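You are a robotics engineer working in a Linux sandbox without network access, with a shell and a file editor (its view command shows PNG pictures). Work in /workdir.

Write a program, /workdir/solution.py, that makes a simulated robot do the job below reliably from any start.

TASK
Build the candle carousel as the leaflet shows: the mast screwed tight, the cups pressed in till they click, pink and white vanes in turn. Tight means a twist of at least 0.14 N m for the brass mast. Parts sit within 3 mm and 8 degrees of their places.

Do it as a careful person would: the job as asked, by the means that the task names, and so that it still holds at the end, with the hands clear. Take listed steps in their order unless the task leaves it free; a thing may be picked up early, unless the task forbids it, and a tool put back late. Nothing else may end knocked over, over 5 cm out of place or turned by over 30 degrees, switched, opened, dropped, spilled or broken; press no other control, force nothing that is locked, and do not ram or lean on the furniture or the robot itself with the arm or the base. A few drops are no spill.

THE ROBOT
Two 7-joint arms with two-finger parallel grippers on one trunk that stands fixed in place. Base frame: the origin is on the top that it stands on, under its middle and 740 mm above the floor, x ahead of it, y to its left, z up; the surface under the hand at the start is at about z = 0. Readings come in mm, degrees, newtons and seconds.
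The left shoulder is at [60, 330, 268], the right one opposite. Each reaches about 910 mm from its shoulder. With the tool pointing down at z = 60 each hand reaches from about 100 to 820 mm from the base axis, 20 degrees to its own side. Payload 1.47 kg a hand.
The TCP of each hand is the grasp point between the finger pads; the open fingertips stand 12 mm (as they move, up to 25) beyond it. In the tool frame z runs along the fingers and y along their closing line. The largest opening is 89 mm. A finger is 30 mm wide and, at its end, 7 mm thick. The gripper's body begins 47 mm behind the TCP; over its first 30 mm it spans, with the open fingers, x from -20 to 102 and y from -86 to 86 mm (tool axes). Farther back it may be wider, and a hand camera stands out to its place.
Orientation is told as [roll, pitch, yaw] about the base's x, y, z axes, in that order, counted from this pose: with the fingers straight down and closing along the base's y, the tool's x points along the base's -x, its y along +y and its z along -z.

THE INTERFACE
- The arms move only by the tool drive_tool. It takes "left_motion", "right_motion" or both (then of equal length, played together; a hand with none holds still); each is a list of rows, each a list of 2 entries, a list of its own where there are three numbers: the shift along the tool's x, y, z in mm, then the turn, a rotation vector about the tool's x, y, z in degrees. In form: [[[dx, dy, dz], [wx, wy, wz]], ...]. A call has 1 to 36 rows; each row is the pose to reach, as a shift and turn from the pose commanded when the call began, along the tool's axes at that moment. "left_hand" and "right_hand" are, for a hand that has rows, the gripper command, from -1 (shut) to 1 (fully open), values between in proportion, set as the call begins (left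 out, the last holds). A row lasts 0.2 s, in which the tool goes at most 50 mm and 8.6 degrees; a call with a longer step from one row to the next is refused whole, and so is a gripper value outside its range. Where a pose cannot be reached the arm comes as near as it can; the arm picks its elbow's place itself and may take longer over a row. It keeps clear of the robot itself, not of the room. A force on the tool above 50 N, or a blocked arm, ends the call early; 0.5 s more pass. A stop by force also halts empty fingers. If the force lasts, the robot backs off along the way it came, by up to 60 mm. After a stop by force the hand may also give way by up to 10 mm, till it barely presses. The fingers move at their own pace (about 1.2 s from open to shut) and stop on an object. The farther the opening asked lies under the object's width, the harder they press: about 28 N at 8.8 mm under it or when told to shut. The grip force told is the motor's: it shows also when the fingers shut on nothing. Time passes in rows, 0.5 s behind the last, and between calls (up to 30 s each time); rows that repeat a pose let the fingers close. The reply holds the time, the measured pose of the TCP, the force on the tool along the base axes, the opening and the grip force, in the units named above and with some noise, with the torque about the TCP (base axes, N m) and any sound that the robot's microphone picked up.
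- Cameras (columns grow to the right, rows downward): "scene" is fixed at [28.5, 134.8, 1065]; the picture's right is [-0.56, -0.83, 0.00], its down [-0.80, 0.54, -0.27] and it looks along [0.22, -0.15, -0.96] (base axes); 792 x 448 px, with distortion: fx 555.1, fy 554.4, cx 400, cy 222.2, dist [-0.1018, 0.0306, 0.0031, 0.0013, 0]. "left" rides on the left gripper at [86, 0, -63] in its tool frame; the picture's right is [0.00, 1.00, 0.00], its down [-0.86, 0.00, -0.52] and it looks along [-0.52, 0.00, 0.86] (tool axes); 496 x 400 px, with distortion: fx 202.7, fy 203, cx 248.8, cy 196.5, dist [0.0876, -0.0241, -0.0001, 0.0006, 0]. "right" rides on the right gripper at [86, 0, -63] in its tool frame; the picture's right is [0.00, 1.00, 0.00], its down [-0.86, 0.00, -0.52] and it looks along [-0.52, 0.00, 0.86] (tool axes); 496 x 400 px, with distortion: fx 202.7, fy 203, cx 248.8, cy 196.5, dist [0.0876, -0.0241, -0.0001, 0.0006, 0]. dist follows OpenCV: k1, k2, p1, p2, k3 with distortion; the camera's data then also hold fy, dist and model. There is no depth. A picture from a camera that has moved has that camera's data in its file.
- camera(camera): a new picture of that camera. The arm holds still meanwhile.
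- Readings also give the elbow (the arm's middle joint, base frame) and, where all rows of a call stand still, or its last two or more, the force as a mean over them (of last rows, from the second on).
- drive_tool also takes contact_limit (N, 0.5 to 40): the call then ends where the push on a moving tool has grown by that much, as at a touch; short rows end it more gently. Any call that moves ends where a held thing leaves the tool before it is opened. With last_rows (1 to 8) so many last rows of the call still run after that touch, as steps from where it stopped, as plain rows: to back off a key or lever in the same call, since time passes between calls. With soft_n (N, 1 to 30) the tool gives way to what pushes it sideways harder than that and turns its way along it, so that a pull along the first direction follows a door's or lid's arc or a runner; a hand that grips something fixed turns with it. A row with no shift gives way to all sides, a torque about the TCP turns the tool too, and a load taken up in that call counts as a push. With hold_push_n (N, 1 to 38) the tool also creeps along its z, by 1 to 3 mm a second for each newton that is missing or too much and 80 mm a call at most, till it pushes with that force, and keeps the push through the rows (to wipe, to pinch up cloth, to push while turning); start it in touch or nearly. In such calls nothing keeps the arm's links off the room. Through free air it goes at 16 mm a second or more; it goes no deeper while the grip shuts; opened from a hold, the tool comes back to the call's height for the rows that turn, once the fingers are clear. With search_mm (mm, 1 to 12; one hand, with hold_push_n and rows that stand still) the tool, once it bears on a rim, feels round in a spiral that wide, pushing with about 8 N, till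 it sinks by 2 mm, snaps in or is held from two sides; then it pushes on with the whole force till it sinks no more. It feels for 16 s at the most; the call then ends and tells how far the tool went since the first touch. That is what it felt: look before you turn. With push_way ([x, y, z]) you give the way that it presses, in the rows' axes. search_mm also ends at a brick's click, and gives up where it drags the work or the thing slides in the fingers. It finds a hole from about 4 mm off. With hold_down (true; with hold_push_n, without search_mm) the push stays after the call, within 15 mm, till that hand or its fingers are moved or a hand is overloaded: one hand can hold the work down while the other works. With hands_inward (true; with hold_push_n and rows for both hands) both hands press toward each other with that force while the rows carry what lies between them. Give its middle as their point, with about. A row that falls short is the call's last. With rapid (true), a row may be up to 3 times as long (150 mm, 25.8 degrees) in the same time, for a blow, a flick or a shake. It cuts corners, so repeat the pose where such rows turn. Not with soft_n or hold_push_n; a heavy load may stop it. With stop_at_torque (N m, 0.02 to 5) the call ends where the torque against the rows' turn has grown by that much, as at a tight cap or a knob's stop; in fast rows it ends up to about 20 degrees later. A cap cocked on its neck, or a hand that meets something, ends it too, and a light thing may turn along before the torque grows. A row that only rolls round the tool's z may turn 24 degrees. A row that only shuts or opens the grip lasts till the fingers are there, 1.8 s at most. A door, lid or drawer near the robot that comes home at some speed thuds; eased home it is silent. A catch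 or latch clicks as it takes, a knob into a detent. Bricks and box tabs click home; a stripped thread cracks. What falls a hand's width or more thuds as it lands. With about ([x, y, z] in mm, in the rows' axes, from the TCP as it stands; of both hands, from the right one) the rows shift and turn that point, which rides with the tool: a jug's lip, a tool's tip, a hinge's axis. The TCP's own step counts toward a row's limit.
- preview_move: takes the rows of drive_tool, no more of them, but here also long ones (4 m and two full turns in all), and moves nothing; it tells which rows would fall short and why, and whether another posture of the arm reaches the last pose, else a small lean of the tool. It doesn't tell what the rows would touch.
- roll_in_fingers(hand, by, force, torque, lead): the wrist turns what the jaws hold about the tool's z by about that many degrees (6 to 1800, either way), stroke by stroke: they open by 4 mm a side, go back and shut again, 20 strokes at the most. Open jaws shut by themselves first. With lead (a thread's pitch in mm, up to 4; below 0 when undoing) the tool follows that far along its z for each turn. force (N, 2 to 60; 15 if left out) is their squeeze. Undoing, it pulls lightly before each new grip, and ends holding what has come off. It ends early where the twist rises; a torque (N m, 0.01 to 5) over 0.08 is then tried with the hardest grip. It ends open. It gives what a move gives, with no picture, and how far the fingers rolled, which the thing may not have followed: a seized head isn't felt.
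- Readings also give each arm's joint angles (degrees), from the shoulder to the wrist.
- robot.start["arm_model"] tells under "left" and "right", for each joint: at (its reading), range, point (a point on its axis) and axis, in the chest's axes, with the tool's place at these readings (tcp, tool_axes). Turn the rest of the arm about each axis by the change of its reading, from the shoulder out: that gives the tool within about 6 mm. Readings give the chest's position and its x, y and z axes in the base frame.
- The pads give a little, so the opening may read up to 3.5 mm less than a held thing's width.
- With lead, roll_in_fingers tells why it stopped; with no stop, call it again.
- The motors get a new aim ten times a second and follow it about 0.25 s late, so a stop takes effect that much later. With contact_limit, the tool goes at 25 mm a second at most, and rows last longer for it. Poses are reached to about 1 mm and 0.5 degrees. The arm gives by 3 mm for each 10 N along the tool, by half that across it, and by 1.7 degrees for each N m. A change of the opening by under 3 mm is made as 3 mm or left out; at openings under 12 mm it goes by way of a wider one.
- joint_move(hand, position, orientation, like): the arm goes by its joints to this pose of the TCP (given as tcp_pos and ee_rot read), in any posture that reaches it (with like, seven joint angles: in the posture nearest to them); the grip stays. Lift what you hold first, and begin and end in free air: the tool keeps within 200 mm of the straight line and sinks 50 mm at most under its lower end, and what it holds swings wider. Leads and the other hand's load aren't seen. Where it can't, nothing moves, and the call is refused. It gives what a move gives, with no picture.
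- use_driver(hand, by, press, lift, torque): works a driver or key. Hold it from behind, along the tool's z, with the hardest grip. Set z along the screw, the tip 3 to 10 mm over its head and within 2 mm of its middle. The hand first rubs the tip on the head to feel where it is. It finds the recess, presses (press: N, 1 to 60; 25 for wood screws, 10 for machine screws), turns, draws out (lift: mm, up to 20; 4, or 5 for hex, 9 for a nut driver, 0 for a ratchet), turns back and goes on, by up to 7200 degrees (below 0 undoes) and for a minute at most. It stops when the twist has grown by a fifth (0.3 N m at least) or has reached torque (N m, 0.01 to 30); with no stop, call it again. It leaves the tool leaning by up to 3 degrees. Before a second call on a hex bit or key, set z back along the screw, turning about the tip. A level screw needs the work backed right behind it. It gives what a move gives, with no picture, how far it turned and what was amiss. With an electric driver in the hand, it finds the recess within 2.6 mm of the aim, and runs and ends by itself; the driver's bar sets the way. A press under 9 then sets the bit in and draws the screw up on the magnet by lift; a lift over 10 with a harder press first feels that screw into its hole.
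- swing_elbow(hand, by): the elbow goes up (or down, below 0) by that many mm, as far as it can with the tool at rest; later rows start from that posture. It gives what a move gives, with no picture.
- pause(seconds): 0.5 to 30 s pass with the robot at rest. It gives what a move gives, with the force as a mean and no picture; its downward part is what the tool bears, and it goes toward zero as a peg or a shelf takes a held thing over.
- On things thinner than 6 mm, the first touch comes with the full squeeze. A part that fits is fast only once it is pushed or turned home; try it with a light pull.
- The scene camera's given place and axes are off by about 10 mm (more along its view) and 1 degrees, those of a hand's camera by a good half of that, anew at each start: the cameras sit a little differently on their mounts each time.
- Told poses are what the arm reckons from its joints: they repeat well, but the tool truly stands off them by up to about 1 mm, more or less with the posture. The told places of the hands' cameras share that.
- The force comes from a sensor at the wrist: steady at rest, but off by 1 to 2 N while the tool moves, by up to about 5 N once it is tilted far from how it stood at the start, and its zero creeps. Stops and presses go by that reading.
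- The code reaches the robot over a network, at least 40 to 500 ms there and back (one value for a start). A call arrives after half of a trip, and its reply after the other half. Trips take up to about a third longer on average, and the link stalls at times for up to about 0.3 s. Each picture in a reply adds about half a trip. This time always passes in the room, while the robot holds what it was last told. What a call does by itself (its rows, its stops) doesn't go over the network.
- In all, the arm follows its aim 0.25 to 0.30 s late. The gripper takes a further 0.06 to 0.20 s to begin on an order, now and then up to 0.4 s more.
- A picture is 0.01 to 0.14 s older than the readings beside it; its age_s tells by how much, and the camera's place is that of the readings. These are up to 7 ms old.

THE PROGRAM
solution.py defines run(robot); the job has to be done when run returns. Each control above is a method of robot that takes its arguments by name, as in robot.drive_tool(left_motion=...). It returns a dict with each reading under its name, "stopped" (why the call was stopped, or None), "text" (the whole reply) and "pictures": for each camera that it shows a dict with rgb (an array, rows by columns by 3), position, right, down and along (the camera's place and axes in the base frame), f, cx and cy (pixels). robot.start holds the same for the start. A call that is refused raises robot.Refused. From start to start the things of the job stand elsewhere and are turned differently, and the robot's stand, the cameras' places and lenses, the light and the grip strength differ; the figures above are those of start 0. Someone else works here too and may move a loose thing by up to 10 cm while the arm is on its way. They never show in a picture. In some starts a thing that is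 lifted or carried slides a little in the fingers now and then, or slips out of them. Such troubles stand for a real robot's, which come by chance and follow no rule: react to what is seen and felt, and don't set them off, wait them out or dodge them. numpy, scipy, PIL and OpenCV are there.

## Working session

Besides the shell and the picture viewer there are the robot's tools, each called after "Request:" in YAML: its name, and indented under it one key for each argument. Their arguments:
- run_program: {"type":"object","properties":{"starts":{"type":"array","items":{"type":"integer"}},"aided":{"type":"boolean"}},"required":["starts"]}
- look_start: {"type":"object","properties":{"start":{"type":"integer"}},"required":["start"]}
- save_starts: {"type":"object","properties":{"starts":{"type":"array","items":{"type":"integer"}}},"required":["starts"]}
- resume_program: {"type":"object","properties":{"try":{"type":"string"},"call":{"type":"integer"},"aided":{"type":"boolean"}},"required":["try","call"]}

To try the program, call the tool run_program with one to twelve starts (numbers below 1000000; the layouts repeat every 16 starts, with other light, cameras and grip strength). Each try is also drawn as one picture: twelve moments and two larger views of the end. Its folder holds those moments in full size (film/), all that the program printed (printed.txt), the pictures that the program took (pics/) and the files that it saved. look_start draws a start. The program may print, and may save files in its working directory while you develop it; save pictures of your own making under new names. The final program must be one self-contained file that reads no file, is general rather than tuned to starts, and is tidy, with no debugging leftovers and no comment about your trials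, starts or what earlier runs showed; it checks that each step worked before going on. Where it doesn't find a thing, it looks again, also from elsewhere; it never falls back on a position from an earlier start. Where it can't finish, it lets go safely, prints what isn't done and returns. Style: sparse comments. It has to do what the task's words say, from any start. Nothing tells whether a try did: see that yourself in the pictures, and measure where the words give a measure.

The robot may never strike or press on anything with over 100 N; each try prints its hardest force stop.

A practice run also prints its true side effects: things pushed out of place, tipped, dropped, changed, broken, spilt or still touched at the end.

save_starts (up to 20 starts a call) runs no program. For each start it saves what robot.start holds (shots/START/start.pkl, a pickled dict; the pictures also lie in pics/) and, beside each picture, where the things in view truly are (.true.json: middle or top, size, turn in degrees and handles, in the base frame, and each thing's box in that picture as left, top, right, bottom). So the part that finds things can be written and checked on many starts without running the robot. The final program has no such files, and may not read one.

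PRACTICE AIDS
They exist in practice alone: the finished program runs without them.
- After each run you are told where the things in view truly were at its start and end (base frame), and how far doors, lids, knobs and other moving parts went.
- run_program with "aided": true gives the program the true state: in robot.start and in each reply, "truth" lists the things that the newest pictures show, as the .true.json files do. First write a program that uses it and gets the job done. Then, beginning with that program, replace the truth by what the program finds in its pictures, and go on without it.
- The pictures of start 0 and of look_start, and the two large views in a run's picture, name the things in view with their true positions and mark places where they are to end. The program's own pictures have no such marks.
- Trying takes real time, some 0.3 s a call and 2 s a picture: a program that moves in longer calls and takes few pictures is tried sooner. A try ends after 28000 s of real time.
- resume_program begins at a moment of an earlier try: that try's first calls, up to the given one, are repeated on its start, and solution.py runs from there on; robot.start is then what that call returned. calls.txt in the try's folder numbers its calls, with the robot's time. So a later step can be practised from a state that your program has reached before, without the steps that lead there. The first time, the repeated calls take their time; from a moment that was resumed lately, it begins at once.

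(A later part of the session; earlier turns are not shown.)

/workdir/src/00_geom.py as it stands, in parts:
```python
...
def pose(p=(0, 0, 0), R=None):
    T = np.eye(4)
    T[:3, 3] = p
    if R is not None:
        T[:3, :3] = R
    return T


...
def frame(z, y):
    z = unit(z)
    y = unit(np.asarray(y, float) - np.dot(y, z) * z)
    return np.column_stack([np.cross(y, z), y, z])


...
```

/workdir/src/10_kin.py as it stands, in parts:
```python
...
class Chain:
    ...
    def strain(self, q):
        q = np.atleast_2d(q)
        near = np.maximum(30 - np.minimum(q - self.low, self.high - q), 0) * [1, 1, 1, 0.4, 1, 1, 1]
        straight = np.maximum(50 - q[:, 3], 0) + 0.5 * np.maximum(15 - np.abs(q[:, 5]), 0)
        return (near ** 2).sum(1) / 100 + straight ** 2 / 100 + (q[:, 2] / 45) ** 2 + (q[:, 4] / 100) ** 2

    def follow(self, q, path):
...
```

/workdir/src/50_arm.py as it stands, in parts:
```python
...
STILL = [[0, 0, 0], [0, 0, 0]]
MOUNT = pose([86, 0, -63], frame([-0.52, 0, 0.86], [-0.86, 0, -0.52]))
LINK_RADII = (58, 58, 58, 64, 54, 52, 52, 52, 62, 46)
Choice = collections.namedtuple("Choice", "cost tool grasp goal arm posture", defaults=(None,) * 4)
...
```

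```bash
cd /workdir && cat src/70_build.py
```

```text
# ---------------------------------------------------------------- building

SEARCH = [(0, 0), (0, 0), (1.1, 0), (-1.1, 0), (0, 1.2), (0, -1.2), (0, 0), (2.2, 0), (-2.2, 0),
          (1.2, 1.4), (-1.2, 1.4), (-1.2, -1.4), (1.2, -1.4)]
HOLES = [HOLE_RADIUS * heading(a) + (BASE_TOP - 10.6) * EZ for a in (0, 90, 180, 270)]


class Builder:
    def __init__(self, robot):
        self.link, self.room = Link(robot), Room()
        self.arms = [Arm(self.link, self.room, hand) for hand in HANDS]
        self.arms[0].partner, self.arms[1].partner = self.arms[::-1]
        self.surveys, self.stale, self.tight, self.shun = 0, True, False, []

    # ---- knowing where things are

    def only(self, kind):
        things = self.room.of_kind(kind)
        if not things:
            self.stale = True
            raise Trouble(f"the {kind} is not found")
        return things[0]

    def nearest_arm(self, point):
        return min(self.arms, key=lambda arm: abs(norm((point - arm.chain.shoulder)[:2]) - 330))

    def survey(self):
        """Looks over the whole table and finds all that is not yet mounted."""
        room, views = self.room, []
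        for arm in self.arms:
            arm.partner.park()
            arm.set_gap(OPEN)
            for T in arm.lookouts(self.surveys):
                with contextlib.suppress(Trouble):
                    arm.travel(T)
                    views.append(arm.look())
        room.things = [t for t in room.things if t.host or t.kind == "base"]
        for base in room.of_kind("base"):
            self.track(base, views, 2000)
        doubtful = []
        for kind, count in COUNTS.items():
            missing = count - len(room.of_kind(kind))
            found = find(kind, views, room.things, missing) if missing else []
            sure = [t for t in found[:missing] if t.quality > SURE + 0.08]
            room.things += sure
            doubtful += found[len(sure):][:3 * (missing - len(sure))]
            if kind == FLAT[-1] and not self.surveys:
                fit(room.things, views, STANDING, reaches=(4, 3, 2), eyes=[arm.eye for arm in self.arms])
        self.surveys += 1
        posts = [np.zeros(3)] + [arm.chain.shoulder for arm in self.arms]
        room.map_clutter(views, posts)
        for guess in doubtful:
            if len(room.of_kind(guess.kind)) < COUNTS[guess.kind] and not guess.shape.flat:
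                close = self.nearest_arm(guess.centre).inspect(guess.centre, 3)
                thing = seek(guess.kind, close or views, guess.centre, room.things)
                if thing.quality > SURE and not any(thing.clashes(t) for t in room.things):
                    room.things.append(thing)
                    room.map_clutter(views, posts)
        self.stale = False

    def track(self, thing, views, within=0):
        """Finds a thing again, with all that it carries; tells whether it was found."""
        others = [t for t in self.room.things if t is not thing]
        close, tries = best_views(views, thing.centre) or views, []
        for turn in np.arange(0, thing.shape.period, 15) if thing.kind == "hub" else [0]:
            tries.append(Thing(thing.kind, thing.T @ pose(R=rot(EZ, turn))))
            settle(tries[-1], close, others, (9, 5, 3, 2))
        best = max(tries, key=lambda t: t.quality)
        if best.quality < SURE and within:
            tries += find(thing.kind, views, [t for t in others if t.host is None], 1, thing.centre, within)
            best = max(tries, key=lambda t: t.quality)
        if best.quality < SURE - 0.1:
            return False
        carried, close = self.room.carried_by(thing), best_views(views, best.centre)

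        def mismatch(T):
            wrong = [misfit(Thing(t.kind, T @ inv(thing.T) @ t.T), close) for t in carried if t.kind in VANES + ("cup",)]
            return sum(wrong) + apart(T, thing.T)[1] / 400
        turns = np.arange(0, 360, thing.shape.period or 360)
        self.room.move(thing, min((best.T @ pose(R=rot(EZ, turn)) for turn in turns), key=mismatch))
        thing.quality = best.quality
        return True

    def study_grip(self, arm, view):
        """Sees how the load lies between the pads."""
        trial = Thing(arm.held.kind, arm.held.T)
        fit([trial], [view], (3, 0.05, 3, 0.05, 5, 0.05), arm.tool[:3, :3], reaches=(8, 5, 3, 2))
        if trial.quality > max(0.2, support(arm.held, [view])):
            arm.held.T, arm.grip = trial.T, inv(trial.T) @ arm.tool

    # ---- where things belong

    def seats(self, kind):
        """The thing that takes a part of this kind, and the free seats in its frame."""
        host = self.only("hub" if kind in VANES else "base")
        if kind in VANES:
            seats = [pose(SLOT_RADIUS * heading(a) + HUB_FACE * EZ, rot(EZ, a)) for a in range(0, 360, 60)]
            for vane in self.room.carried_by(host):
                seats = [s for s in seats if round(apart(s, vane.seat)[1] / 60) % 2 == (vane.kind != kind)]
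        elif kind in ("cup", "candle"):
            seats = [pose(hole + CUP_FLOOR * (kind == "candle") * EZ) for hole in HOLES]
        else:
            seats = [pose(EZ * (BASE_TOP + {"mast": 0, "deck": BOSS_TOP, "hub": MAST_TOP - HUB_BORE}[kind]))]
        taken = [t.seat for t in self.room.of_kind(kind) if t.host is host]
        return host, [s for s in seats if all(apart(s, t)[0] > 5 for t in taken)]

    def plan(self, thing):
        host, seats = self.seats(thing.kind)
        turns = [0] if thing.kind in VANES else range(0, 360, 15 if len(seats) == 1 else 30)
        return Plan(self.arms, thing, [levelled(host.T @ s) @ pose(R=rot(EZ, turn)) for s in seats for turn in turns])

    def on_top(self, thing):
        """Whether it can be lifted without another loose part."""
        others = [t for t in self.room.loose(*ROUND, *VANES) if t is not thing]
        pts = apply(thing.T, thing.shape.points)
        return all(clearance(others, pts + h * EZ, 5).min() > 0 for h in (6, 9, 12, 16, 20, 25, 30))

    # ---- taking

    def fetch(self, kinds):
        """Picks up a part of one of these kinds, the first kind if it can."""
        wanted = [k for k in kinds if self.mounted(k) < COUNTS[k]]
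        things = sorted(self.room.loose(*wanted), key=lambda t: (not self.on_top(t), kinds.index(t.kind), -t.centre[2] // 5))
        for thing in things:
            pick = self.plan(thing).best_pick(self.shun)
            if pick:
                pick.arm.set_gap(OPEN)
                views = pick.arm.inspect(thing.centre)
                self.confirm(thing, views)
                pick = self.plan(thing).best_pick(self.shun)
                if pick:
                    self.shun.append((pick.arm, pick.grasp.family))
                    self.take(thing, pick, views)
                    return pick.arm
        self.stale = True
        raise Trouble(f"no {kinds[0]} is found where it can be taken")

    def confirm(self, thing, views):
        before = thing.centre
        if not (views and self.track(thing, views)) or norm(thing.centre - before) > 12:
            self.stale = True
            raise Trouble(f"the {thing.kind} is not where it was")

    def take(self, thing, pick, views):
        arm, grasp = pick.arm, pick.grasp
        arm.partner.park()
        arm.set_gap(grasp.opening)
        arm.travel(backed(pick.tool, 60), pick.posture)
        view = arm.look()
        self.confirm(thing, [view] + views)
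        if misfit(thing, [view.behind(self.room.things, thing)]) > 0.6:
            self.stale = True
            raise Trouble(f"the {thing.kind} has been moved")
        goal = thing.T @ grasp.T
        self.stale = True
        arm.steer(backed(goal, 30), np.zeros(3))
        if arm.move(goal, 5, contact_limit=4) and apart(arm.tool, goal)[0] > 3:
            raise Trouble(f"the fingers met something beside the {thing.kind}")
        self.close(arm, thing, grasp)
        arm.shift(25 * EZ, 5)
        arm.shift(45 * EZ, 15)
        self.stale = False
        self.study_grip(arm, arm.look())

    def close(self, arm, thing, grasp):
        """Shuts the fingers; the pads square the thing up and centre it."""
        arm.drive([STILL] * 3, 0)
        if not grasp.width - min(3.5, 0.6 * grasp.width) < arm.gap < grasp.width + 3:
            raise Trouble(f"the fingers did not close on the {thing.kind}")
        off = inv(thing.T @ grasp.T) @ arm.tool
        arm.held, arm.grasp = thing, grasp
        arm.grip = grasp.T @ pose(off[:3, 3] * [1, 0, 1], rot(EY, rotvec(off[:3, :3])[1]))

    def pass_over(self, giver, plan, second):
        taker, thing = giver.partner, giver.held
        give, take = plan.meeting(giver, second)
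        taker.park()
        giver.travel(give.tool, give.posture)
        self.study_grip(giver, giver.look())
        taker.set_gap(second.opening + 6)
        taker.travel(backed(thing.T @ second.T, 110), take.posture)
        taker.move(backed(thing.T @ second.T, 50), 20)
        seen = Thing(thing.kind, thing.T)
        fit([seen], [giver.look(), taker.look()], reaches=(8, 5, 3, 2))
        if seen.quality > 0.3 and apart(seen.T, thing.T)[0] < 8:
            thing.T, giver.grip = seen.T, inv(seen.T) @ giver.tool
        goal = thing.T @ second.T
        taker.steer(backed(goal, 25), np.zeros(3))
        if taker.move(goal, 5, contact_limit=4) and apart(taker.tool, goal)[0] > 3:
            raise Trouble("the hands touched")
        self.close(taker, thing, second)
        giver.held = None
        giver.set_gap(giver.grasp.opening + 4)
        giver.move(backed(giver.commanded, 40), 8)
        giver.move(backed(giver.commanded, 70), 25)
        self.study_grip(taker, taker.look())
        giver.park()
        return taker

    # ---- putting

    def put(self, arm, choice):
        thing = arm.held
        host, seats = self.seats(thing.kind)
        fitting = FITTINGS[thing.kind]
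        seat = min(seats, key=lambda s: apart(host.T @ s, choice.goal)[0])
        turn = pose(R=rot(EZ, bearing(choice.goal[:3, 0]) - bearing((host.T @ seat)[:3, 0])))

        def goal(height=0.0):
            return shifted(levelled(host.T @ seat) @ turn, height * EZ)

        def look():
            view = arm.look()
            self.study_grip(arm, view)
            before = host.T
            if not self.track(host, [view]) or apart(before, host.T)[0] > 10:
                self.relocate(arm)

        arm.partner.park()
        arm.travel(goal(fitting.entry + 45) @ arm.grip, choice.posture)
        look()
        tip = thing.shape.low[2] * EZ
        for attempt, offset in enumerate(SEARCH):
            if offset == (0, 0):
                arm.move(goal(fitting.entry + 7) @ arm.grip, 12)
                look()
            aside = pose(np.append(offset, 0))
            arm.steer(goal(fitting.entry + 4) @ aside @ arm.grip, apply(inv(arm.grip), tip))
            depth = thing.T[2, 3] - goal()[2, 3]
            if fitting.entry > 50 and not arm.shift(-20 * EZ, 2, contact_limit=3):
                arm.shift((38 - depth) * EZ, 5, contact_limit=6)
            if fitting.entry < 50 or thing.T[2, 3] - goal()[2, 3] < 30:
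                arm.shift((goal()[2, 3] - 3 - thing.T[2, 3]) * EZ, 1.5, contact_limit=3)
            if thing.T[2, 3] - goal()[2, 3] < fitting.left:
                break
            arm.shift((goal(fitting.entry + 4)[2, 3] - thing.T[2, 3]) * EZ, 4)
        else:
            raise Trouble(f"the {thing.kind} does not go in")
        self.drive_home(arm, goal())
        arm.held = None
        thing.T, thing.host, thing.seat = goal(), host, seat
        if thing.kind == "mast" and arm.tool[2, 2] < -0.99:
            self.run_down(arm)
        arm.set_gap(arm.grasp.width + fitting.release)
        arm.move(backed(arm.commanded, 20), 5)
        arm.move(backed(arm.commanded, 30), 15)
        self.check(arm, thing)

    def drive_home(self, arm, goal):
        thing = arm.held
        push = FITTINGS[thing.kind].push
        if push:
            heard = arm.press(push)["text"]
            if thing.kind == "cup" and "snap" not in heard:
                heard = arm.press(push + 8, 8)["text"]
                if "snap" not in heard and thing.T[2, 3] > goal[2, 3] + 1:
                    raise Trouble("the cup does not click")
            arm.shift(0.25 * (push - 3) * EZ, 2)

    def relocate(self, arm):
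        """Looks for the carousel from higher up, then starts the step afresh."""
        arm.shift(60 * EZ, 15)
        base = self.only("base")
        views = arm.inspect(base.centre, 3, 380)
        if views and self.track(base, views, 170):
            for hub in self.room.of_kind("hub"):
                if hub.host:
                    self.track(hub, views)
        raise Trouble("the carousel is not where it was")

    def seated(self, thing, views):
        """Whether a mounted part is seen within 3 mm and 8 degrees of its seat."""
        trial = Thing(thing.kind, thing.T)
        settle(trial, views, [t for t in self.room.things if t is not thing])
        return trial.quality > 0.25 and apart(trial.T, thing.T)[0] < 3 and angle_between(trial.T[:3, 2], EZ) < 8

    def check(self, arm, thing):
        arm.set_gap(max(arm.gap, 30))
        views = arm.inspect(thing.centre)
        self.track(thing.host, views)
        if thing.kind == "hub":
            self.track(thing, views)
        if not self.seated(thing, views):
            pass

    # ---- the mast

    def run_down(self, arm):
        """Spins the mast down its thread with the fingertips."""
        for _ in range(4):
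            reply = arm.act("roll_in_fingers", hand=arm.hand, by=1800, force=25, torque=0.07, lead=1.0)
            arm.aim = arm.tool
            if "stopped" in reply["text"]:
                break

    def tighten(self):
        """Takes the mast by its wide foot and turns it till the twist is there."""
        mast, base = self.only("mast"), self.only("base")
        point, choices = 25 * EZ, []
        for arm in self.arms:
            solids, found = arm.obstacles(partner=[]), []
            for yaw in range(0, 360, 15):
                R = tool_down(yaw, -38)
                T = pose(apply(mast.T, point) - R @ [-2, 0, 13], R)
                turned_on = pose(mast.T[:3, 3], rot(EZ, -30)) @ pose(-mast.T[:3, 3]) @ T
                slack = arm.least_slack(solids, [T, turned_on, backed(T, 30), backed(T, 60), backed(turned_on, 60)], 40)
                if slack > 0:
                    found.append(Choice(max(6 - slack, 0), T))
            choices += itertools.islice(arm.reachable(found, lambda T: backed(T, 90), solids), 1)
        if not choices:
            raise Trouble("no hand gets at the foot of the mast")
        choice = min(choices, key=lambda c: c.cost)
        arm, R = choice.arm, choice.tool[:3, :3]
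        arm.partner.park()
        arm.set_gap(40)
        arm.travel(backed(choice.tool, 60), choice.posture)
        if not self.track(base, [arm.look()]):
            self.relocate(arm)
        for _ in range(8):
            T = pose(apply(mast.T, point) - R @ [-2, 0, 13], R)
            if arm.move(T, 5, contact_limit=5):
                raise Trouble("the fingers met the mast")
            arm.drive([STILL] * 3, 0)
            if abs(arm.gap - 24) > 3:
                raise Trouble("the fingers did not close on the foot of the mast")
            down = -arm.tool[2, :3]
            arm.press(10)
            reply = arm.drive([[[0, 0, 0], (down * a).tolist()] for a in range(1, 31)], hold_push_n=10, push_way=down.tolist(),
                              about=[-2, 0, 13], stop_at_torque=0.22)
            arm.aim = arm.tool
            arm.set_gap(40)
            if "torque grew" in (reply["stopped"] or ""):
                self.tight = True
                break
            arm.shift(3 * EZ, 3)
        arm.move(backed(arm.commanded, 60), 15)
        if not self.tight:
            raise Trouble("the mast does not get tight")

    # ---- the whole job

    def mount(self, *kinds):
        arm = next((a for a in self.arms if a.held), None) or self.fetch(kinds)
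        for _ in range(3):
            plan = self.plan(arm.held)
            choice = arm.grasp.final and plan.put(arm, arm.grip, arm.grasp.width)
            if choice:
                self.put(arm, choice)
                self.shun.clear()
                return
            second = plan.onward(arm, arm.grasp)[1]
            if second is None:
                break
            arm = self.pass_over(arm, plan, second)
        raise Trouble(f"no way is found to bring the {arm.held.kind} to its place")

    def mounted(self, kind):
        return sum(t.host is not None for t in self.room.of_kind(kind))

    def steps_left(self):
        """The leaflet's steps that are still to do, in their order."""
        steps = [(f"mount a {kind}", functools.partial(self.mount, kind))
                 for kind in ("mast", "deck", "cup", "candle", "hub") for _ in range(COUNTS[kind] - self.mounted(kind))]
        if not self.tight:
            steps.insert(1 - self.mounted("mast"), ("tighten the mast", self.tighten))
        vanes = sorted((k, kind) for kind in VANES for k in range(self.mounted(kind), COUNTS[kind]))
        return steps + [(f"mount a {kind}", functools.partial(self.mount, kind, *set(VANES) - {kind})) for _, kind in vanes]

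    def step(self):
        if self.stale:
            self.survey()
        self.steps_left()[0][1]()

    def rise(self):
        for arm in self.arms:
            arm.move(raised(arm.tool, 380))

    def build(self):
        self.rise()
        while self.steps_left():
            self.step()
        for arm in self.arms:
            arm.park()


def run(robot):
    Builder(robot).build()
```

```bash
cd /workdir && cat src/30_vision.py src/35_find.py
```

```text
# ---------------------------------------------------------------- seeing

def ramp(x, start, end):
    return np.clip((x - start) / (end - start), 0, 1)


def band(x, low, high, soft):
    return np.minimum(ramp(x, low - soft, low + soft), ramp(x, high + soft, high - soft))


def colour_score(name, a, b, light):
    """0..1 from log(R/G), log(B/G) and log(G), all taken against the green mat."""
    grain = b + 1.7 * (a - 0.4) - 0.2 * (light + 0.3)
    terms = {
        "mat": lambda: (band(0.83 * a + 0.55 * b, -0.13, 0.085, 0.03), band(0.83 * b - 0.55 * a, -0.08, 0.08, 0.03)),
        "white": lambda: (band(0.83 * a + 0.55 * b, 0.095, 0.32, 0.03), band(0.83 * b - 0.55 * a, -0.085, 0.08, 0.03),
                          ramp(light, -0.85, -0.6)),
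        "pink": lambda: (band(a, 0.36, 1.1, 0.08), ramp(b - 0.12 * a, 0.06, 0.14), ramp(light, -1.5, -1.2)),
        "red": lambda: (ramp(a, 0.7, 0.95), band(b, -0.35, 0.22, 0.06)),
        "brass": lambda: (band(a, 0.17, 1.0, 0.06), ramp(b, -0.42, -0.62)),
        "gilt": lambda: (band(a, 0.17, 1.0, 0.06), ramp(b, -0.1, -0.22)),
        "wood": lambda: (band(a, 0.23, 0.75, 0.06), ramp(grain, -0.06, -0.14), band(b, -0.58, -0.05, 0.04)),
        "walnut": lambda: (band(a, 0.29, 0.68, 0.06), ramp(grain, -0.15, -0.07), ramp(b, 0.15, 0.07), ramp(light, 0.25, 0.1)),
        "green": lambda: (ramp(a, -0.08, -0.17), ramp(b, -0.06, -0.15)),
        "black": lambda: (ramp(light, -0.55, -0.8), band(a, 0.0, 0.33, 0.04), band(b, -0.04, 0.35, 0.04)),
    }
    return functools.reduce(np.minimum, terms[name]()).astype(np.float32)


def sample(image, uv):
    uv = np.asarray(uv, np.float32)
    return cv2.remap(image, uv[..., 0], uv[..., 1], cv2.INTER_LINEAR, borderMode=cv2.BORDER_REPLICATE)


class Eye:
    """What is learnt about one camera: its mounting error and its colour cast."""

    def __init__(self):
        self.fix = np.eye(4)
        self.cast = np.array([-0.2, -0.18, 4.9])


class View:
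    def __init__(self, picture, eye, tool=None, gap=None):
        axes = np.column_stack([picture["right"], picture["down"], picture["along"]])
        self.told = pose(picture["position"], Rotation.from_matrix(axes).as_matrix())
        self.eye, self.tool, self.gap = eye, tool, gap
        self.rgb = np.asarray(picture["rgb"], np.uint8)
        self.size = np.array(self.rgb.shape[1::-1])
        self.focal = np.array([picture["f"], picture.get("fy", picture["f"])], float)
        self.middle = np.array([picture["cx"], picture["cy"]], float)
        self.dist = np.array(picture.get("dist", np.zeros(5)), float)
        self.scores, self.weight = {}, 1.0
        tones = self.tones()[::3, ::3].reshape(-1, 3)
        cast = eye.cast
        for width in (0.11, 0.07, 0.05):
            mat = (np.abs(tones[:, :2] - cast[:2]) < width).all(1) & (tones[:, 2] > 4)
            if mat.mean() < 0.08:
                break
            cast = np.median(tones[mat], axis=0)
        self.cast = eye.cast = cast
        self.blind = self.own_hand()

    @property
    def camera(self):
        return self.told @ self.eye.fix

    def tones(self):
        log = np.log(cv2.GaussianBlur(self.rgb.astype(np.float32), (0, 0), 0.7) + 4)
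        log[..., 0] -= log[..., 1]
        log[..., 2] -= log[..., 1]
        return log[..., [0, 2, 1]]

    def score(self, name):
        """The colour's score for each pixel, 0 to 255."""
        if name not in self.scores:
            a, b, light = np.moveaxis(self.tones() - self.cast.astype(np.float32), 2, 0)
            self.scores[name] = (255 * colour_score(name, a, b, light)).astype(np.uint8)
        return self.scores[name]

    def own_hand(self):
        blind = np.zeros(self.rgb.shape[:2], np.uint8)
        if self.tool is not None:
            pads, links = fingers(round(self.gap))
            zone = cv2.dilate(self.draw(pads.pieces + links.pieces, self.tool), np.ones((31, 31), np.uint8))
            dark = cv2.morphologyEx((self.score("black") > 110).astype(np.uint8), cv2.MORPH_OPEN, np.ones((3, 3), np.uint8))
            blind = cv2.morphologyEx(dark & zone, cv2.MORPH_CLOSE, np.ones((5, 5), np.uint8))
            blind |= cv2.erode(self.draw(links.pieces, self.tool), np.ones((21, 21), np.uint8))
            blind |= self.draw([box((-19, 30), (-52, 52), (-60, -44))], self.tool)
        return cv2.dilate(blind, np.ones((3, 3), np.uint8))

    def behind(self, things, thing):
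        """This view, blind where the other things stand before that one."""
        eye, view = self.camera[:3, 3], copy.copy(self)
        ray = thing.centre - eye
        for other in things:
            aside = norm(np.cross(other.centre - eye, unit(ray)))
            nearer = other is not thing and not other.shape.flat and (thing.shape.flat or norm(other.centre - eye) < norm(ray))
            if nearer and aside < other.shape.radius + thing.shape.radius:
                view.blind = view.blind | self.draw(other.shape.pieces, other.T)
        return view

    def pixels(self, flat):
        k1, k2, p1, p2, k3 = self.dist
        x, y = np.clip(flat[..., 0], -5, 5), np.clip(flat[..., 1], -5, 5)
        r = np.minimum(x * x + y * y, 2.6)
        grow = 1 + r * (k1 + r * (k2 + r * k3))
        bent = [x * grow + 2 * p1 * x * y + p2 * (r + 2 * x * x), y * grow + p1 * (r + 2 * y * y) + 2 * p2 * x * y]
        return np.stack(bent, -1) * self.focal + self.middle

    def flatten(self, pts):
        local = apply(inv(self.camera), pts)
        return local[..., :2] / np.maximum(local[..., 2:], 1), local[..., 2]

    def project(self, pts):
        return self.pixels(self.flatten(pts)[0])

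    def shows(self, uv, border=3):
        inside = ((uv > border) & (uv < self.size - 1 - border)).all(-1)
        col, row = np.moveaxis(np.clip(uv + 0.5, 0, self.size - 1).astype(int), -1, 0)
        return inside & (self.blind[row, col] == 0)

    def on_plane(self, uv, z):
        K = np.array([[self.focal[0], 0, self.middle[0]], [0, self.focal[1], self.middle[1]], [0, 0, 1]])
        flat = cv2.undistortPoints(np.asarray(uv, float).reshape(-1, 1, 2), K, self.dist)[:, 0]
        rays = np.column_stack([flat, np.ones(len(flat))]) @ self.camera[:3, :3].T
        origin = self.camera[:3, 3]
        return origin + rays * ((z - origin[2]) / np.minimum(rays[:, 2:], -0.05))

    def draw(self, pieces, T):
        mask = np.zeros(self.rgb.shape[:2], np.uint8)
        steps = np.linspace(0, 1, 6)[:, None, None]
        for piece in pieces:
            flat, depth = self.flatten(apply(T, piece.vertices))
            if depth.max() > 5:
                hull = cv2.convexHull(flat.astype(np.float32))[:, 0]
                edge = (hull + steps * (np.roll(hull, -1, 0) - hull)).transpose(1, 0, 2).reshape(-1, 2)
                cv2.fillPoly(mask, [np.round(self.pixels(edge) * 8).astype(np.int32)], 1, shift=3)
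        return mask


def outline(view, shape, T):
    """Points of the shape's silhouette and marks, with outward picture normals and colours."""
    loops = []
    facing = np.dot(T[:3, 2], unit(view.camera[:3, 3] - T[:3, 3])) > 0.45
    for vertices, colour in [(p.vertices, p.colour) for p in shape.pieces] + [(m, "mark") for m in shape.marks if facing]:
        flat, depth = view.flatten(apply(T, vertices))
        if depth.min() > 10:
            order = cv2.convexHull(flat.astype(np.float32), returnPoints=False)[:, 0]
            corners = flat[order] * view.focal[0]
            sides = np.roll(corners, -1, 0) - corners
            loops.append((vertices[order], depth[order], corners, sides, unit(sides[:, ::-1] * [1, -1]), colour))
    found = [(np.zeros((0, 3)), np.zeros((0, 2)), np.zeros(0, "U8"))]
    for loop in loops:
        vertices, depth, corners, sides, normals, colour = loop
        if colour is None:
            continue
        run = np.concatenate([[0], np.cumsum(np.linalg.norm(sides, axis=1))])
        at = np.arange(0.9, run[-1], max(2.0, run[-1] / 260))
        i = np.searchsorted(run, at) - 1
        j, s = (i + 1) % len(corners), (at - run[i]) / (run[i + 1] - run[i])
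        spots = corners[i] + s[:, None] * sides[i] + 1.2 * normals[i]
        free = np.ones(len(at), bool)
        for other in loops:
            if other is not loop and other[5] != "mark":
                above = other[0][:, 2].min() >= vertices[:, 2].max() - 0.01
                if above or colour != "mark":
                    free &= (spots @ other[4].T - (other[2] * other[4]).sum(1)).max(1) > 0
        s = s * depth[i] / (s * depth[i] + (1 - s) * depth[j])
        pts = vertices[i] + s[:, None] * (vertices[j] - vertices[i])
        found.append((pts[free], normals[i][free], np.full(free.sum(), colour, "U8")))
    return [np.concatenate(part) for part in zip(*found)]


def find_edges(view, shape, T, reach):
    """Model points, normals and the pixels where their edges are seen, and how many were looked for."""
    pts, normals, colours = outline(view, shape, T)
    uv = view.project(apply(T, pts))
    seen = view.shows(uv - 2 * normals) & view.shows(uv + 2.5 * normals)
    pts, normals, colours, uv = pts[seen], normals[seen], colours[seen], uv[seen]
    if not len(pts):
        return pts, normals, uv, 0
    steps = np.arange(-reach - 2, reach + 2.1, 0.5)
    lines = uv[:, None] + steps[:, None] * normals[:, None]
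    rgb = sample(view.rgb, lines).astype(np.float32)
    inside = np.zeros(lines.shape[:2], np.float32)
    for colour in set(colours):
        rows = colours == colour
        if colour == "mark":
            inside[rows] = -2.2 * np.log(rgb[rows, :, 0] + 10)
        else:
            inside[rows] = sample(view.score(colour), lines[rows]) / 255
    drop = (inside[:, 1:-7] + inside[:, 2:-6] - inside[:, 6:-2] - inside[:, 7:-1]) / 2
    change = np.linalg.norm(rgb[:, 3:-5] - rgb[:, 5:-3], axis=2)
    merit = np.minimum(drop, 1) * np.sqrt(change + 2) * (1 - 0.4 * (steps[4:-4] / reach) ** 2)
    best, rows = merit.argmax(1), np.arange(len(pts))
    window = rgb[rows[:, None], best[:, None] + np.arange(9)]
    axis = window[:, :2].mean(1) - window[:, -2:].mean(1)
    slope = np.maximum(((window[:, :-1] - window[:, 1:]) * axis[:, None]).sum(2), 0) ** 2
    offset = steps[4:-4][best] + slope @ np.arange(-1.75, 2, 0.5) / (slope.sum(1) + 1e-6)
    hit = uv + offset[:, None] * normals
    good = (drop[rows, best] > 0.35) & view.shows(hit + 2 * normals)
    return pts[good], normals[good], hit[good], len(pts)


def pad_edges(view, reach):
    """The edges of the hand's own open fingers."""
    bare = copy.copy(view)
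    bare.blind = np.zeros_like(view.blind)
    pts, normals, hit, count = find_edges(bare, SHAPES["pads"], view.tool, reach)
    free = pts[:, 2] > np.where(pts[:, 0] > 0, -2, -19)
    return pts[free], normals[free], hit[free], count


class Thing(Solid):
    def __init__(self, kind, T):
        super().__init__(SHAPES[kind], T)
        self.kind, self.quality, self.host, self.seat = kind, 0.0, None, None

    def covers(self, point):
        return self.distance(point[None])[0] < 6

    def clashes(self, other):
        """Whether both are readings of one and the same thing."""
        if self.shape.flat != other.shape.flat:
            return False
        return (other.distance(apply(self.T, self.shape.points)) < 2).mean() > 0.2


FREE = (30, 30, 30, 25, 25, 25)
UPRIGHT = (30, 30, 30, 0.02, 0.02, 25)
STANDING = (30, 30, 0.02, 0.02, 0.02, 25)


def fit(things, views, loose=FREE, axes=np.eye(3), reaches=(7, 4, 2.5, 2), eyes=()):
    """Moves the things, and the mounts of these eyes, till their outlines lie on the edges seen.

    loose tells how far each may move along and about the given axes (mm and degrees).
    """
    count = 6 * (len(things) + len(eyes))
    stiffness = np.concatenate([np.resize(loose, 6 * len(things)), np.tile([6, 6, 12, 0.7, 0.7, 0.7], len(eyes))]) ** -2.0
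    moved = np.zeros(count)
    for reach in reaches:
        edges = [(k, v, find_edges(v, t.shape, t.T, reach)) for k, t in enumerate(things) for v in views]
        edges += [(None, v, pad_edges(v, reach)) for v in views if v.eye in eyes and v.gap > 88]
        for _ in range(3):
            H, g = np.diag(stiffness), stiffness * moved
            for k, view, (pts, normals, hit, _) in edges:
                if not len(pts):
                    continue
                world, camera = apply(view.tool if k is None else things[k].T, pts), view.camera
                flat, depth = view.flatten(world)
                miss = ((view.pixels(flat) - hit) * normals).sum(1)
                pull = np.column_stack([normals, -(normals * flat).sum(1)]) * (view.focal[0] / depth)[:, None]
                J = np.zeros((len(pts), count))
                if k is not None:
                    outer = pull @ camera[:3, :3].T
                    J[:, 6 * k:6 * k + 6] = np.hstack([outer @ axes, np.radians(np.cross(world - things[k].centre, outer)) @ axes])
                if view.eye in eyes:
                    e = 6 * (len(things) + eyes.index(view.eye))
                    J[:, e:e + 6] = -np.hstack([pull, np.radians(np.cross(apply(inv(camera), world), pull))])
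                weight = view.weight / (1 + (miss / (0.25 * reach)) ** 2)
                H += J.T @ (J * weight[:, None])
                g += J.T @ (miss * weight)
            step = -np.linalg.solve(H, g)
            moved += step
            for k, thing in enumerate(things):
                d = step[6 * k:6 * k + 6]
                thing.T = pose(thing.centre) @ nudge(np.concatenate([axes @ d[:3], axes @ d[3:]])) @ pose(-thing.centre) @ thing.T
            for k, eye in enumerate(eyes, len(things)):
                eye.fix = eye.fix @ nudge(step[6 * k:6 * k + 6])
    for thing in things:
        thing.quality = support(thing, views)


def support(thing, views, slack=1.0):
    """The share of the outline that lies on an edge of the right colour."""
    hits, total = 0.0, 12.0
    for view in views:
        pts, normals, hit, count = find_edges(view, thing.shape, thing.T, 2.5)
        miss = ((view.project(apply(thing.T, pts)) - hit) * normals).sum(1)
        hits, total = hits + np.exp(-0.5 * (miss / slack) ** 2).sum(), total + count
    return hits / total


# ---------------------------------------------------------------- finding things

FLAT = ("base", "vane tray", "candle tray")
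ROUND = ("hub", "mast", "deck", "cup", "candle")
VANES = ("pink vane", "white vane")
SURE = 0.48
COUNTS = {"base": 1, "vane tray": 1, "candle tray": 1, "hub": 1, "mast": 1, "deck": 1, "cup": 4, "candle": 4,
          "pink vane": 3, "white vane": 3}
AREA_X, AREA_Y, CELL = (-40, 760), (-680, 940), 4.0
GRID = np.stack(np.meshgrid(np.arange(*AREA_X, CELL), np.arange(*AREA_Y, CELL), [0.0], indexing="ij"), -1)[:, :, 0]


def disc(radius):
    size = 2 * int(radius / CELL) + 1
    return cv2.getStructuringElement(cv2.MORPH_ELLIPSE, (size, size))


def best_views(views, point, count=5):
    def remoteness(view):
        ray = view.camera[:3, 3] - point
        return norm(ray) + norm(ray[:2])
    return sorted((v for v in views if v.shows(v.project(point), 12)), key=remoteness)[:count]


def overhead(views, colour, z):
    """For each cell of the table, how well the views agree on this colour at height z."""
    pts = GRID + z * EZ
    total, weight = np.zeros(GRID.shape[:2]), np.zeros(GRID.shape[:2])
    for view in views:
        uv = view.project(pts)
        w = view.shows(uv) * ramp(unit(view.camera[:3, 3] - pts)[..., 2], 0.5, 0.75)
        total += w * sample(view.score(colour), uv) / 255
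        weight += w
    return (total / np.maximum(weight, 1.3)).astype(np.float32)


def candidates(kind, views):
    """Places where a thing of this kind may lie, the likeliest first."""
    colour = SHAPES[kind].pieces[0].colour
    levels, blur = {"base": ((20,), 35), "hub": ((20, 45), 18), "deck": ((10, 24), 12), "candle": ((7, 20, 40), 3),
                    "mast": ((12, 35), 5)}.get(kind, ((10,), 50) if kind in FLAT else ((8, 18, 30, 42), 5))
    maps = []
    for z in levels:
        seen = overhead(views, colour, z)
        if colour == "white":
            seen -= cv2.morphologyEx(cv2.morphologyEx(seen, cv2.MORPH_CLOSE, disc(8)), cv2.MORPH_OPEN, disc(22))
        maps.append(cv2.GaussianBlur(seen, (0, 0), blur / CELL))
    best, level = np.max(maps, 0), np.argmax(maps, 0)
    peaks = np.argwhere((best >= cv2.dilate(best, disc(max(18, 1.5 * blur)))) & (best > 0.22))
    peaks = sorted(map(tuple, peaks), key=lambda ij: -best[ij])
    return [GRID[ij] + levels[level[ij]] * EZ for ij in peaks]


def colour_field(views, colour, grid, others):
    """How far each grid point lies outside this colour, in mm, as a mean over the views."""
    total, weight = np.zeros(grid.shape[:3], np.float32), np.zeros(grid.shape[:3], np.float32)
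    for view in views:
        taken = np.zeros_like(view.blind)
        for other in others:
            taken |= view.draw(other.shape.pieces, other.T)
        gaps = cv2.distanceTransform(((view.score(colour) < 110) | (taken > 0)).astype(np.uint8), cv2.DIST_L2, 3)
        gaps[taken > 0] = np.minimum(gaps[taken > 0], 3)
        flat, depth = view.flatten(grid.reshape(len(grid), -1, 3))
        uv = view.pixels(flat)
        shown = view.shows(uv).reshape(weight.shape)
        total += shown * np.minimum(sample(gaps, uv) * depth / view.focal[0], 40).reshape(weight.shape)
        weight += shown
    return (total + 1.0) / (weight + 0.1)


def guesses(shape, views, near, others, upright):
    """Poses at which the shape lies inside its colours in all views, the best first."""
    turns = np.array([rot(EZ, a) for a in np.linspace(0, shape.period, 48, endpoint=False)])
    if not upright:
        turns = np.concatenate([turns, Rotation.random(700 if shape.period == 360 else 200, random_state=1).as_matrix()])
    places = near + np.random.default_rng(1).normal(size=(len(turns), 3)) * shape.radius * 0.2 * [1, 1, 0.3]
    if upright:
        places[:, 2] = shape.centre[2] + (0 if shape.flat else 6)
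    cell = shape.radius / 26 + 0.6
    half = np.array([1.6, 1.6, 0.2 if shape.flat else 1.15]) * shape.radius + 12
    corner = np.append((near - half)[:2], max(near[2] - half[2], -4))
    axes = [np.arange(a, b, cell, dtype=np.float32) for a, b in zip(corner, near + half + EZ * shape.centre[2])]
    grid = np.stack(np.meshgrid(*axes, indexing="ij"), -1)
    fields = [colour_field(views, c, grid, others) for c in shape.colours]
    table = np.stack([np.stack([f] + list(np.gradient(f, cell)), -1) for f in fields])
    pts = np.concatenate([shape.probes[c] for c in shape.colours]) - shape.centre
    which = np.repeat(np.arange(len(fields)), len(pts) // len(fields))
    damping = np.diag([0.6, 0.6, 1e6 if shape.flat else 0.6] + [1e6 if upright else 0.3] * 2 + [0.3])
    for step in range(15):
        arms = pts @ turns.transpose(0, 2, 1)
        index = np.clip(np.round((arms + places[:, None] - corner) / cell).astype(int), 0, np.array(grid.shape[:3]) - 1)
        found = table[which, index[..., 0], index[..., 1], index[..., 2]]
        sunk = np.maximum(-1 - arms[..., 2] - places[:, None, 2], 0)
        miss, slope = found[..., 0] + sunk, found[..., 1:] - (sunk > 0)[..., None] * EZ
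        if step < 14:
            J = np.concatenate([slope, np.cross(arms, slope) / shape.radius], 2)
            weighted = (J / (1 + miss[..., None] / (3 * cell))).transpose(0, 2, 1)
            move = -np.linalg.solve(weighted @ J + damping, weighted @ miss[..., None])[..., 0]
            places = places + move[:, :3]
            turns = Rotation.from_rotvec(move[:, 3:] / shape.radius).as_matrix() @ turns
    poses = []
    for i in np.argsort(np.log1p(miss / cell).mean(1))[:120]:
        T = pose(places[i], turns[i]) @ pose(-shape.centre)
        if len(poses) < (10 if shape.period == 360 and not shape.flat else 4) and not any(same_pose(shape, T, p) for p in poses):
            poses.append(T)
    return poses


def same_pose(shape, A, B):
    turn = apart(A, B)[1] if shape.period == 360 else angle_between(A[:3, 2], B[:3, 2])
    if 0 < shape.period < 360:
        turn += 2 * abs(wrap(bearing(A[:3, 0]) - bearing(B[:3, 0]), shape.period))
    return norm(apply(A, shape.centre) - apply(B, shape.centre)) < 0.25 * shape.radius and turn < 24


def misfit(thing, views):
    """The share of the thing's surface points that do not show their colour."""
    wrong = [[True]]
    for view in views:
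        for colour, pts in thing.shape.probes.items():
            uv = view.project(apply(thing.T, pts))
            wrong.append(sample(cv2.dilate(view.score(colour), np.ones((5, 5))), uv[None])[0][view.shows(uv)] < 110)
    return np.concatenate(wrong).mean()


def settle(thing, views, others=(), reaches=(4, 2.5, 2)):
    """Fits a thing whose pose is nearly known; a round thing that nearly stands is taken to stand."""
    views = [v.behind(others, thing) for v in views]
    fit([thing], views, STANDING if thing.shape.flat else FREE, reaches=reaches)
    if thing.kind in ROUND and thing.T[2, 2] > 0.97:
        stood = Thing(thing.kind, pose(thing.centre, rot(EZ, bearing(thing.T[:3, 0]))) @ pose(-thing.shape.centre))
        fit([stood], views, UPRIGHT, reaches=(3, 2))
        if stood.quality > 0.88 * thing.quality:
            thing.T, thing.quality = stood.T, stood.quality


def seek(kind, views, near, others):
    """The best pose of such a thing near that place."""
    shape, best = SHAPES[kind], None
    others = [t for t in others if norm(t.centre - near) < 170 and (not t.shape.flat or (t.kind, kind) == ("base", "hub"))]
    for upright in [False] if kind in VANES else [True] if shape.flat else [True, False]:
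        tries = [Thing(kind, T) for T in guesses(shape, views, near, others, upright)]
        for thing in tries:
            loose = STANDING if shape.flat else UPRIGHT if upright else FREE
            fit([thing], views, loose, reaches=(12, 8, 5, 3) if shape.flat else (6, 3))
        tries = sorted(tries, key=lambda t: -t.quality)[:4]
        for thing in tries:
            settle(thing, views, others)
        top = max(tries, key=lambda t: t.quality)
        if shape.flat:
            return min((t for t in tries if t.quality >= 0.85 * top.quality), key=lambda t: misfit(t, views))
        if best is None or top.quality > best.quality + 0.15:
            best = top
        if best.quality > 0.6:
            break
    return best


def find(kind, views, known, count, around=None, within=0):
    """Things of this kind that are not yet known, the surest first."""
    found = []
    places = [p for p in candidates(kind, views) if around is None or norm((p - around)[:2]) < within]
    for place in places[:30 if kind in VANES else 10]:
        sure = known + [t for t in found if t.quality > SURE]
        close = best_views(views, place)
        if len(close) > 1 and not any(t.kind == kind and t.covers(place) for t in sure):
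            thing = seek(kind, close, place, sure)
            thing.quality *= min(1, 1.25 - misfit(thing, close))
            found.append(thing)
            if sum(t.quality > 0.66 for t in found if not any(t.clashes(u) for u in found[:found.index(t)])) >= count:
                break
    kept = []
    for thing in sorted(found, key=lambda t: -t.quality):
        if thing.quality > 0.25 and not any(thing.clashes(t) for t in known + kept):
            kept.append(thing)
    return kept
```

```bash
cd /workdir && cat devrun.py mock.py mk.sh tr.sh show.py; ls runs; ls runs/020 | head -20
```

```text
# ---------------------------------------------------------------- DEV
import pickle, time, traceback, os
np.set_printoptions(suppress=True, precision=1, linewidth=250)
class Spy:
    def __init__(self, robot):
        self.robot, self.start, self.Refused, self.log = robot, robot.start, robot.Refused, []
        self.f = open('trace.txt', 'w'); self.truth = None; self.n = CFG.get('call', 0); self.pics = 0
    def note(self, *a):
        print(*a, file=self.f, flush=True)
    def __getattr__(self, name):
        fn = getattr(self.robot, name)
        def call(**kw):
            try:
                r = fn(**kw)
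            except self.Refused as e:
                self.note('#', self.n, name, 'REFUSED', e); raise
            self.n += 1
            lite = {k: v for k, v in r.items() if k not in ('text',)}
            if r.get('pictures'):
                lite['pictures'] = {h: {**p, 'rgb': None} for h, p in r['pictures'].items()}; self.pics += 1
            self.log.append((name, {k: v for k, v in kw.items() if not k.endswith('motion')}, lite))
            if name == 'camera':
                self.truth = r.get('truth'); self.note('#', self.n, 'cam', kw['camera'][0], self.pics - 1); return r
            h = [h for h in HANDS if h + '_motion' in kw or kw.get('hand') == h][0]
            opts = ' '.join('%s=%s' % (k[:7], round(v, 2)) for k, v in kw.items() if isinstance(v, (int, float)))
            extra = [l[:75] for l in r.get('text', '').split('\n') if l.strip() and not l.startswith(('left_', 'right_', 'chest', 'time_s', 'left joints', 'right joints', 'taken', 'stops so', 'hardest'))]
            self.note('#', self.n, h[0].upper(), name[:5], len(kw.get(h + '_motion', [])), opts, 't%.0f' % r['time_s'], np.array(r[h + '_tcp_pos']), np.round(r[h + '_ee_rot']).astype(int), 'F', np.array(r[h + '_wrist_force']), 'g', r[h + '_finger_gap'], *[e.replace('the force on the tool changed by', 'TOUCH')[:60] for e in extra])
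            return r
        return call

def state_of(b):
    T = b.room.things
    return dict(things=[(t.kind, t.T, t.quality, T.index(t.host) if t.host else None, t.seat) for t in T], heights=b.room.tops[..., 0].copy(), mat=b.room.mat,
                arms=[(a.eye.fix, a.eye.cast, a.mount, a.parked, a.held and T.index(a.held), a.held and grasps(a.held.kind).index(a.grasp), a.grip) for a in b.arms],
                surveys=b.surveys, stale=b.stale, tight=b.tight, now={k: v for k, v in b.link.now.items() if k not in ('pictures', 'text')})

def restore(b, S):
    T = b.room.things = [Thing(k[0], k[1]) for k in S['things']]
    for t, k in zip(T, S['things']): t.quality, t.host, t.seat = k[2], None if k[3] is None else T[k[3]], k[4]
    b.room.tops = np.stack([cv2.dilate(S['heights'], disc(r)) for r in Room.SPREADS], -1); b.room.mat = S['mat']
    for a, k in zip(b.arms, S['arms']):
        a.eye.fix, a.eye.cast, a.mount, a.parked = k[:4]; a.body = hand_body(a.mount); a.cloud.cache_clear()
        if k[4]: a.held = T[k[4]]; a.grasp = grasps(a.held.kind)[k[5]]; a.grip = k[6]
    b.surveys, b.stale, b.tight = S['surveys'], S['stale'], S['tight']

def describe(x):
    if isinstance(x, Thing): return '%s@%s t%.0f y%.0f q%.2f' % (x.kind, x.centre, angle_between(x.T[:3, 2], EZ), bearing(x.T[:3, 0]), x.quality)
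    if isinstance(x, Arm): return x.hand
    if isinstance(x, Grasp): return 'grasp(w%g z%s y%s)' % (x.width, np.round(x.T[:3, 2], 1), np.round(x.T[:3, 1], 1))
    if isinstance(x, Choice): return 'choice(%.1f %s %s tilt%.0f q%s)' % (x.cost, describe(x.arm), describe(x.grasp), angle_between(x.tool[:3, 2], -EZ), np.round(x.posture).astype(int))
    if isinstance(x, (str, bool, np.bool_)): return str(x)
    return ''

def watch(spy):
    states = {}
    def near_truth(t):
        c = [u for u in spy.truth or [] if t.kind.split()[-1] in u['name'].split()[-1]]
        if not c: return ''
        u = min(c, key=lambda u: norm(np.array(u['centre']) - t.centre))
        return 'TRUE %s t%d y%d' % (np.array(u['centre']) - t.centre, u['tilt'], u['yaw'])
    def wrap_method(cls, name):
        fn = getattr(cls, name)
        def inner(self, *a, **k):
            if name in ('step', 'put', 'pass_over') and cls is Builder:
                states[spy.n] = state_of(self)
            if name == 'step':
                spy.note('==== step at call', spy.n, self.steps_left()[0][0], 'cpu %.0f' % time.process_time())
                if CFG.get('until') and self.steps_left()[0][0].endswith(CFG['until']): raise KeyboardInterrupt
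                CFG['steps'] = CFG.get('steps', 999) - 1
                if CFG['steps'] < 0: raise KeyboardInterrupt
            quiet = name in ('track', 'study_grip', 'best_pick', 'seated', 'step')
            if not quiet: spy.note('>>', name, *[describe(x) for x in a])
            g0 = a[0].grip if name == 'study_grip' else None
            try:
                r = fn(self, *a, **k)
            except Trouble as e:
                if not getattr(e, 'told', 0): spy.note('!! TROUBLE in', name, e); print('TROUBLE', spy.n, name, e); e.told = 1
                raise
            if name in ('track', 'seated'): spy.note('   ' + name, describe(a[0]), r, near_truth(a[0]))
            if name == 'study_grip':
                D = inv(a[0].grasp.T) @ a[0].grip
                spy.note('   grip', D[:3, 3], rotvec(D[:3, :3]), 'chg %.1f/%.1f' % apart(g0, a[0].grip), 'q%.2f' % support(a[0].held, [a[1]]), near_truth(a[0].held))
            if name == 'best_pick': spy.note('   best_pick', describe(self.thing), describe(r) if r else None)
            if name == 'survey':
                spy.note('   found', ' '.join('%s:%.2f' % (t.kind[:4], t.quality) for t in self.room.things)); states[spy.n] = state_of(self)
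                if CFG.get('survey_only'): raise KeyboardInterrupt
            return r
        setattr(cls, name, inner)
    for name in ('step', 'survey', 'track', 'study_grip', 'take', 'pass_over', 'put', 'relocate', 'seated', 'tighten', 'recover', 'lay_down', 'run_down'):
        if hasattr(Builder, name): wrap_method(Builder, name)
    wrap_method(Plan, 'best_pick')
    return states

def run(robot):
    spy = Spy(robot); states = watch(spy)
    b = Builder(spy)
    try:
        if 'try' in CFG:
            restore(b, pickle.load(open('/workdir/runs/%s/states.pkl' % CFG['try'], 'rb'))[CFG['call']])
            b.rise = lambda: None
        b.build()
    except KeyboardInterrupt:
        pass
    except Exception:
        spy.note(traceback.format_exc()); print(traceback.format_exc()[-500:])
    finally:
        states['end'] = state_of(b)
        start = {**spy.start, 'pictures': {h: p for h, p in spy.start['pictures'].items() if h != 'scene'}}
        pickle.dump({'start': start, 'log': spy.log}, open('log.pkl', 'wb')); pickle.dump(states, open('states.pkl', 'wb'))
        print('calls', spy.n, 'pics', spy.pics, 'cpu %.0f' % time.process_time(), 'left', len(b.steps_left()))
exec(open('off.py').read())
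CFG={}
exec(open('devrun.py').read())
class Fake:
    def behind(self,*a): return self
class Mock:
    class Refused(Exception): pass
    def __init__(s,start,now):
        s.start=start; s.now={**start,**now}; s.ch={h:Chain(start,h) for h in HANDS}; s.width=24; s.t=0; s.swings=0
    def put(s,h,T,q):
        n=dict(s.now); n[h+'_tcp_pos']=T[:3,3].tolist(); n[h+'_ee_rot']=Rotation.from_matrix(T[:3,:3]@DOWN).as_euler('xyz',degrees=True).tolist(); n[h+'_joint angles']=list(q); n['stopped']=None; n['text']='snap stopped'; s.now=n
    def drive_tool(s,**k):
        h='left' if 'left_motion' in k else 'right'; A=tcp_of(s.now,h); q=np.array(s.now[h+'_joint angles'])
        rows=k[h+'_motion']; assert len(rows)<=36
        if 'stop_at_torque' in k: s.put(h,A,q); s.now['stopped']='torque grew'; return s.now
        P=[A@nudge(np.concatenate(r)) for r in rows]
        for a,b in zip([A]+P,P): d,w=apart(a,b); assert d<=50 and w<=8.6,(d,w)
        Q=s.ch[h].follow(q,[T for a,b in zip([A]+P,P) for T in line(a,b,14,5)])
        if Q is None: print('MOCK cannot follow',h,q.round(),P[-1][:3,3]); s.put(h,A,q); return s.now
        s.put(h,P[-1],Q[-1]); s.t+=len(rows)*.2+1
        if h+'_hand' in k: s.now[h+'_finger_gap']=s.width if k[h+'_hand']==-1 else (k[h+'_hand']+1)*44.4
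        return s.now
    def joint_move(s,hand,position,orientation,like):
        s.swings+=1; s.put(hand,pose(position,Rotation.from_euler('xyz',orientation,degrees=True).as_matrix()@DOWN),like); return s.now
    def roll_in_fingers(s,**k): return s.now
def mocked(run,key='end'):
    L=pickle.load(open(run+'/log.pkl','rb')); SS=pickle.load(open(run+'/states.pkl','rb'))
    if key=='first': key=min(k for k in SS if k!='end' and SS[k]['things'])
    S=SS[key]; m=Mock(L['start'],S['now']); b=Builder(m); b.link.now=m.now; restore(b,S)
    for a in b.arms: a.aim=a.tool
    return m,b
if __name__=='__main__' and len(sys.argv)>1:
    runs=[glob.glob('runs/'+r+'*')[0] for r in sys.argv[1].split(',')]
    MB=[mocked(r,'first') for r in runs]
    Arm.look=lambda s:Fake(); Builder.track=lambda *a:True; Builder.study_grip=lambda *a:None; Builder.seated=lambda *a:True
    misfit=lambda *a:0; fit=lambda *a,**k:None
    oc=Builder.close
    def close(s,arm,thing,g): s.link.robot.width=g.width; oc(s,arm,thing,g); s.link.robot.width=24
    Builder.close=close
    out=[]
    ot=Builder.take
    def take(s,t,p,v): out.append('%s:%s%g/t%.0f/c%.0f'%(t.kind[:3],p.arm.hand[0].upper(),p.grasp.width,angle_between(p.tool[:3,2],-EZ),p.cost)); ot(s,t,p,v)
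    Builder.take=take
    op=Builder.pass_over
    def po(s,g,p,sec): out[-1]+='>%g'%sec.width; return op(s,g,p,sec)
    Builder.pass_over=po
    opu=Builder.put
    def pu(s,a,c):
        if a.held.kind in VANES: out[-1]+='(%s)'%('hub' if a.grip[0,0]<0 else 'out')
        opu(s,a,c)
    Builder.put=pu
    for r,(m,b) in zip(runs,MB):
        out.clear(); t0=time.time()
        try:
            while b.steps_left(): b.steps_left()[0][1]()
        except Trouble as e:
            out.append('TROUBLE %s [%s]'%(e,'>'.join(f.name for f in traceback.extract_tb(e.__traceback__)[1:])))
        print(r[5:],'%.0fs sw%d'%(time.time()-t0,m.swings),' '.join(out),flush=True)
#!/bin/bash
# ./mk.sh            -> clean program;  ./mk.sh "{cfg}" -> dev build
cd /workdir
if [ -z "$1" ]; then cat src/*.py > solution.py; else (cat src/*.py; echo "CFG = $1"; cat devrun.py) > solution.py; fi
python -c "import ast;ast.parse(open('solution.py').read())"
#!/bin/bash
# ./tr.sh RUN from-pattern n  : compact trace
f=$(ls -d runs/$1*| head -1)/trace.txt
if [ "$2" = "s" ]; then grep -v "^#" $f | cut -c1-${4:-190} | tail -n ${3:-60}; else grep -v " cam " $f | sed -E 's/  +/ /g; s/\[ /[/g' | cut -c1-${4:-170} | tail -n ${3:-40}; fi
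import cv2,glob,sys
from mont import mont
R=sys.argv[1]; a,b=int(sys.argv[2]),int(sys.argv[3]); cols=int(sys.argv[4]) if len(sys.argv)>4 else 4; sc=float(sys.argv[5]) if len(sys.argv)>5 else 1
f=[x for x in sorted(glob.glob(R+'/pics/*.png')) if 'scene' not in x and '/000_' not in x]
print(len(f))
ims=[]
for k,x in list(enumerate(f))[a:b]:
    i=cv2.imread(x)
    if len(sys.argv)>6: i=i[80:320,130:370].copy()
    cv2.putText(i,'%d %s'%(k,x.split('/')[-1][:-4]),(3,15),0,.5,(0,255,255),1); ims.append(i)
mont(ims,'v/a.png',cols,sc)
002_start2
003_start0
004_start0
005_start0
006_start0
007_start12
007_start14
007_start3
007_start9
008_start0
009_start0
010_start0
011_start0
012_start0
013_start0
014_start0
015_start0
016_start0
016_start3
017_start0
018_start0
019_start0
020_start0ls: cannot access 'runs/020': No such file or directory
```

```bash
cd /workdir && python - <<'E'
import re
s=open('src/10_kin.py').read()
s=s.replace("""        return (near ** 2).sum(1) / 100 + straight ** 2 / 100 + (q[:, 2] / 45) ** 2 + (q[:, 4] / 100) ** 2
""","""        flipped = np.maximum(np.abs(q[:, 4]) - 105, 0)
        return (near ** 2).sum(1) / 100 + straight ** 2 / 100 + flipped / 8 + (q[:, 2] / 45) ** 2 + (q[:, 4] / 100) ** 2
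""")
open('src/10_kin.py','w').write(s)
s=open('src/50_arm.py').read()
s=s.replace("MOUNT = pose([86, 0, -63], frame([-0.52, 0, 0.86], [-0.86, 0, -0.52]))\n","")
open('src/50_arm.py','w').write(s)
E
time python mock.py 020
```

```text
020_start0 17s sw2 mas:L8/t0/c1 dec:L57.4/t41/c4 cup:R19.4/t25/c13 TROUBLE the right arm finds no free way [mount>pu>put>travel]
real	0m17.181s
user	0m17.132s
sys	0m0.104s
```

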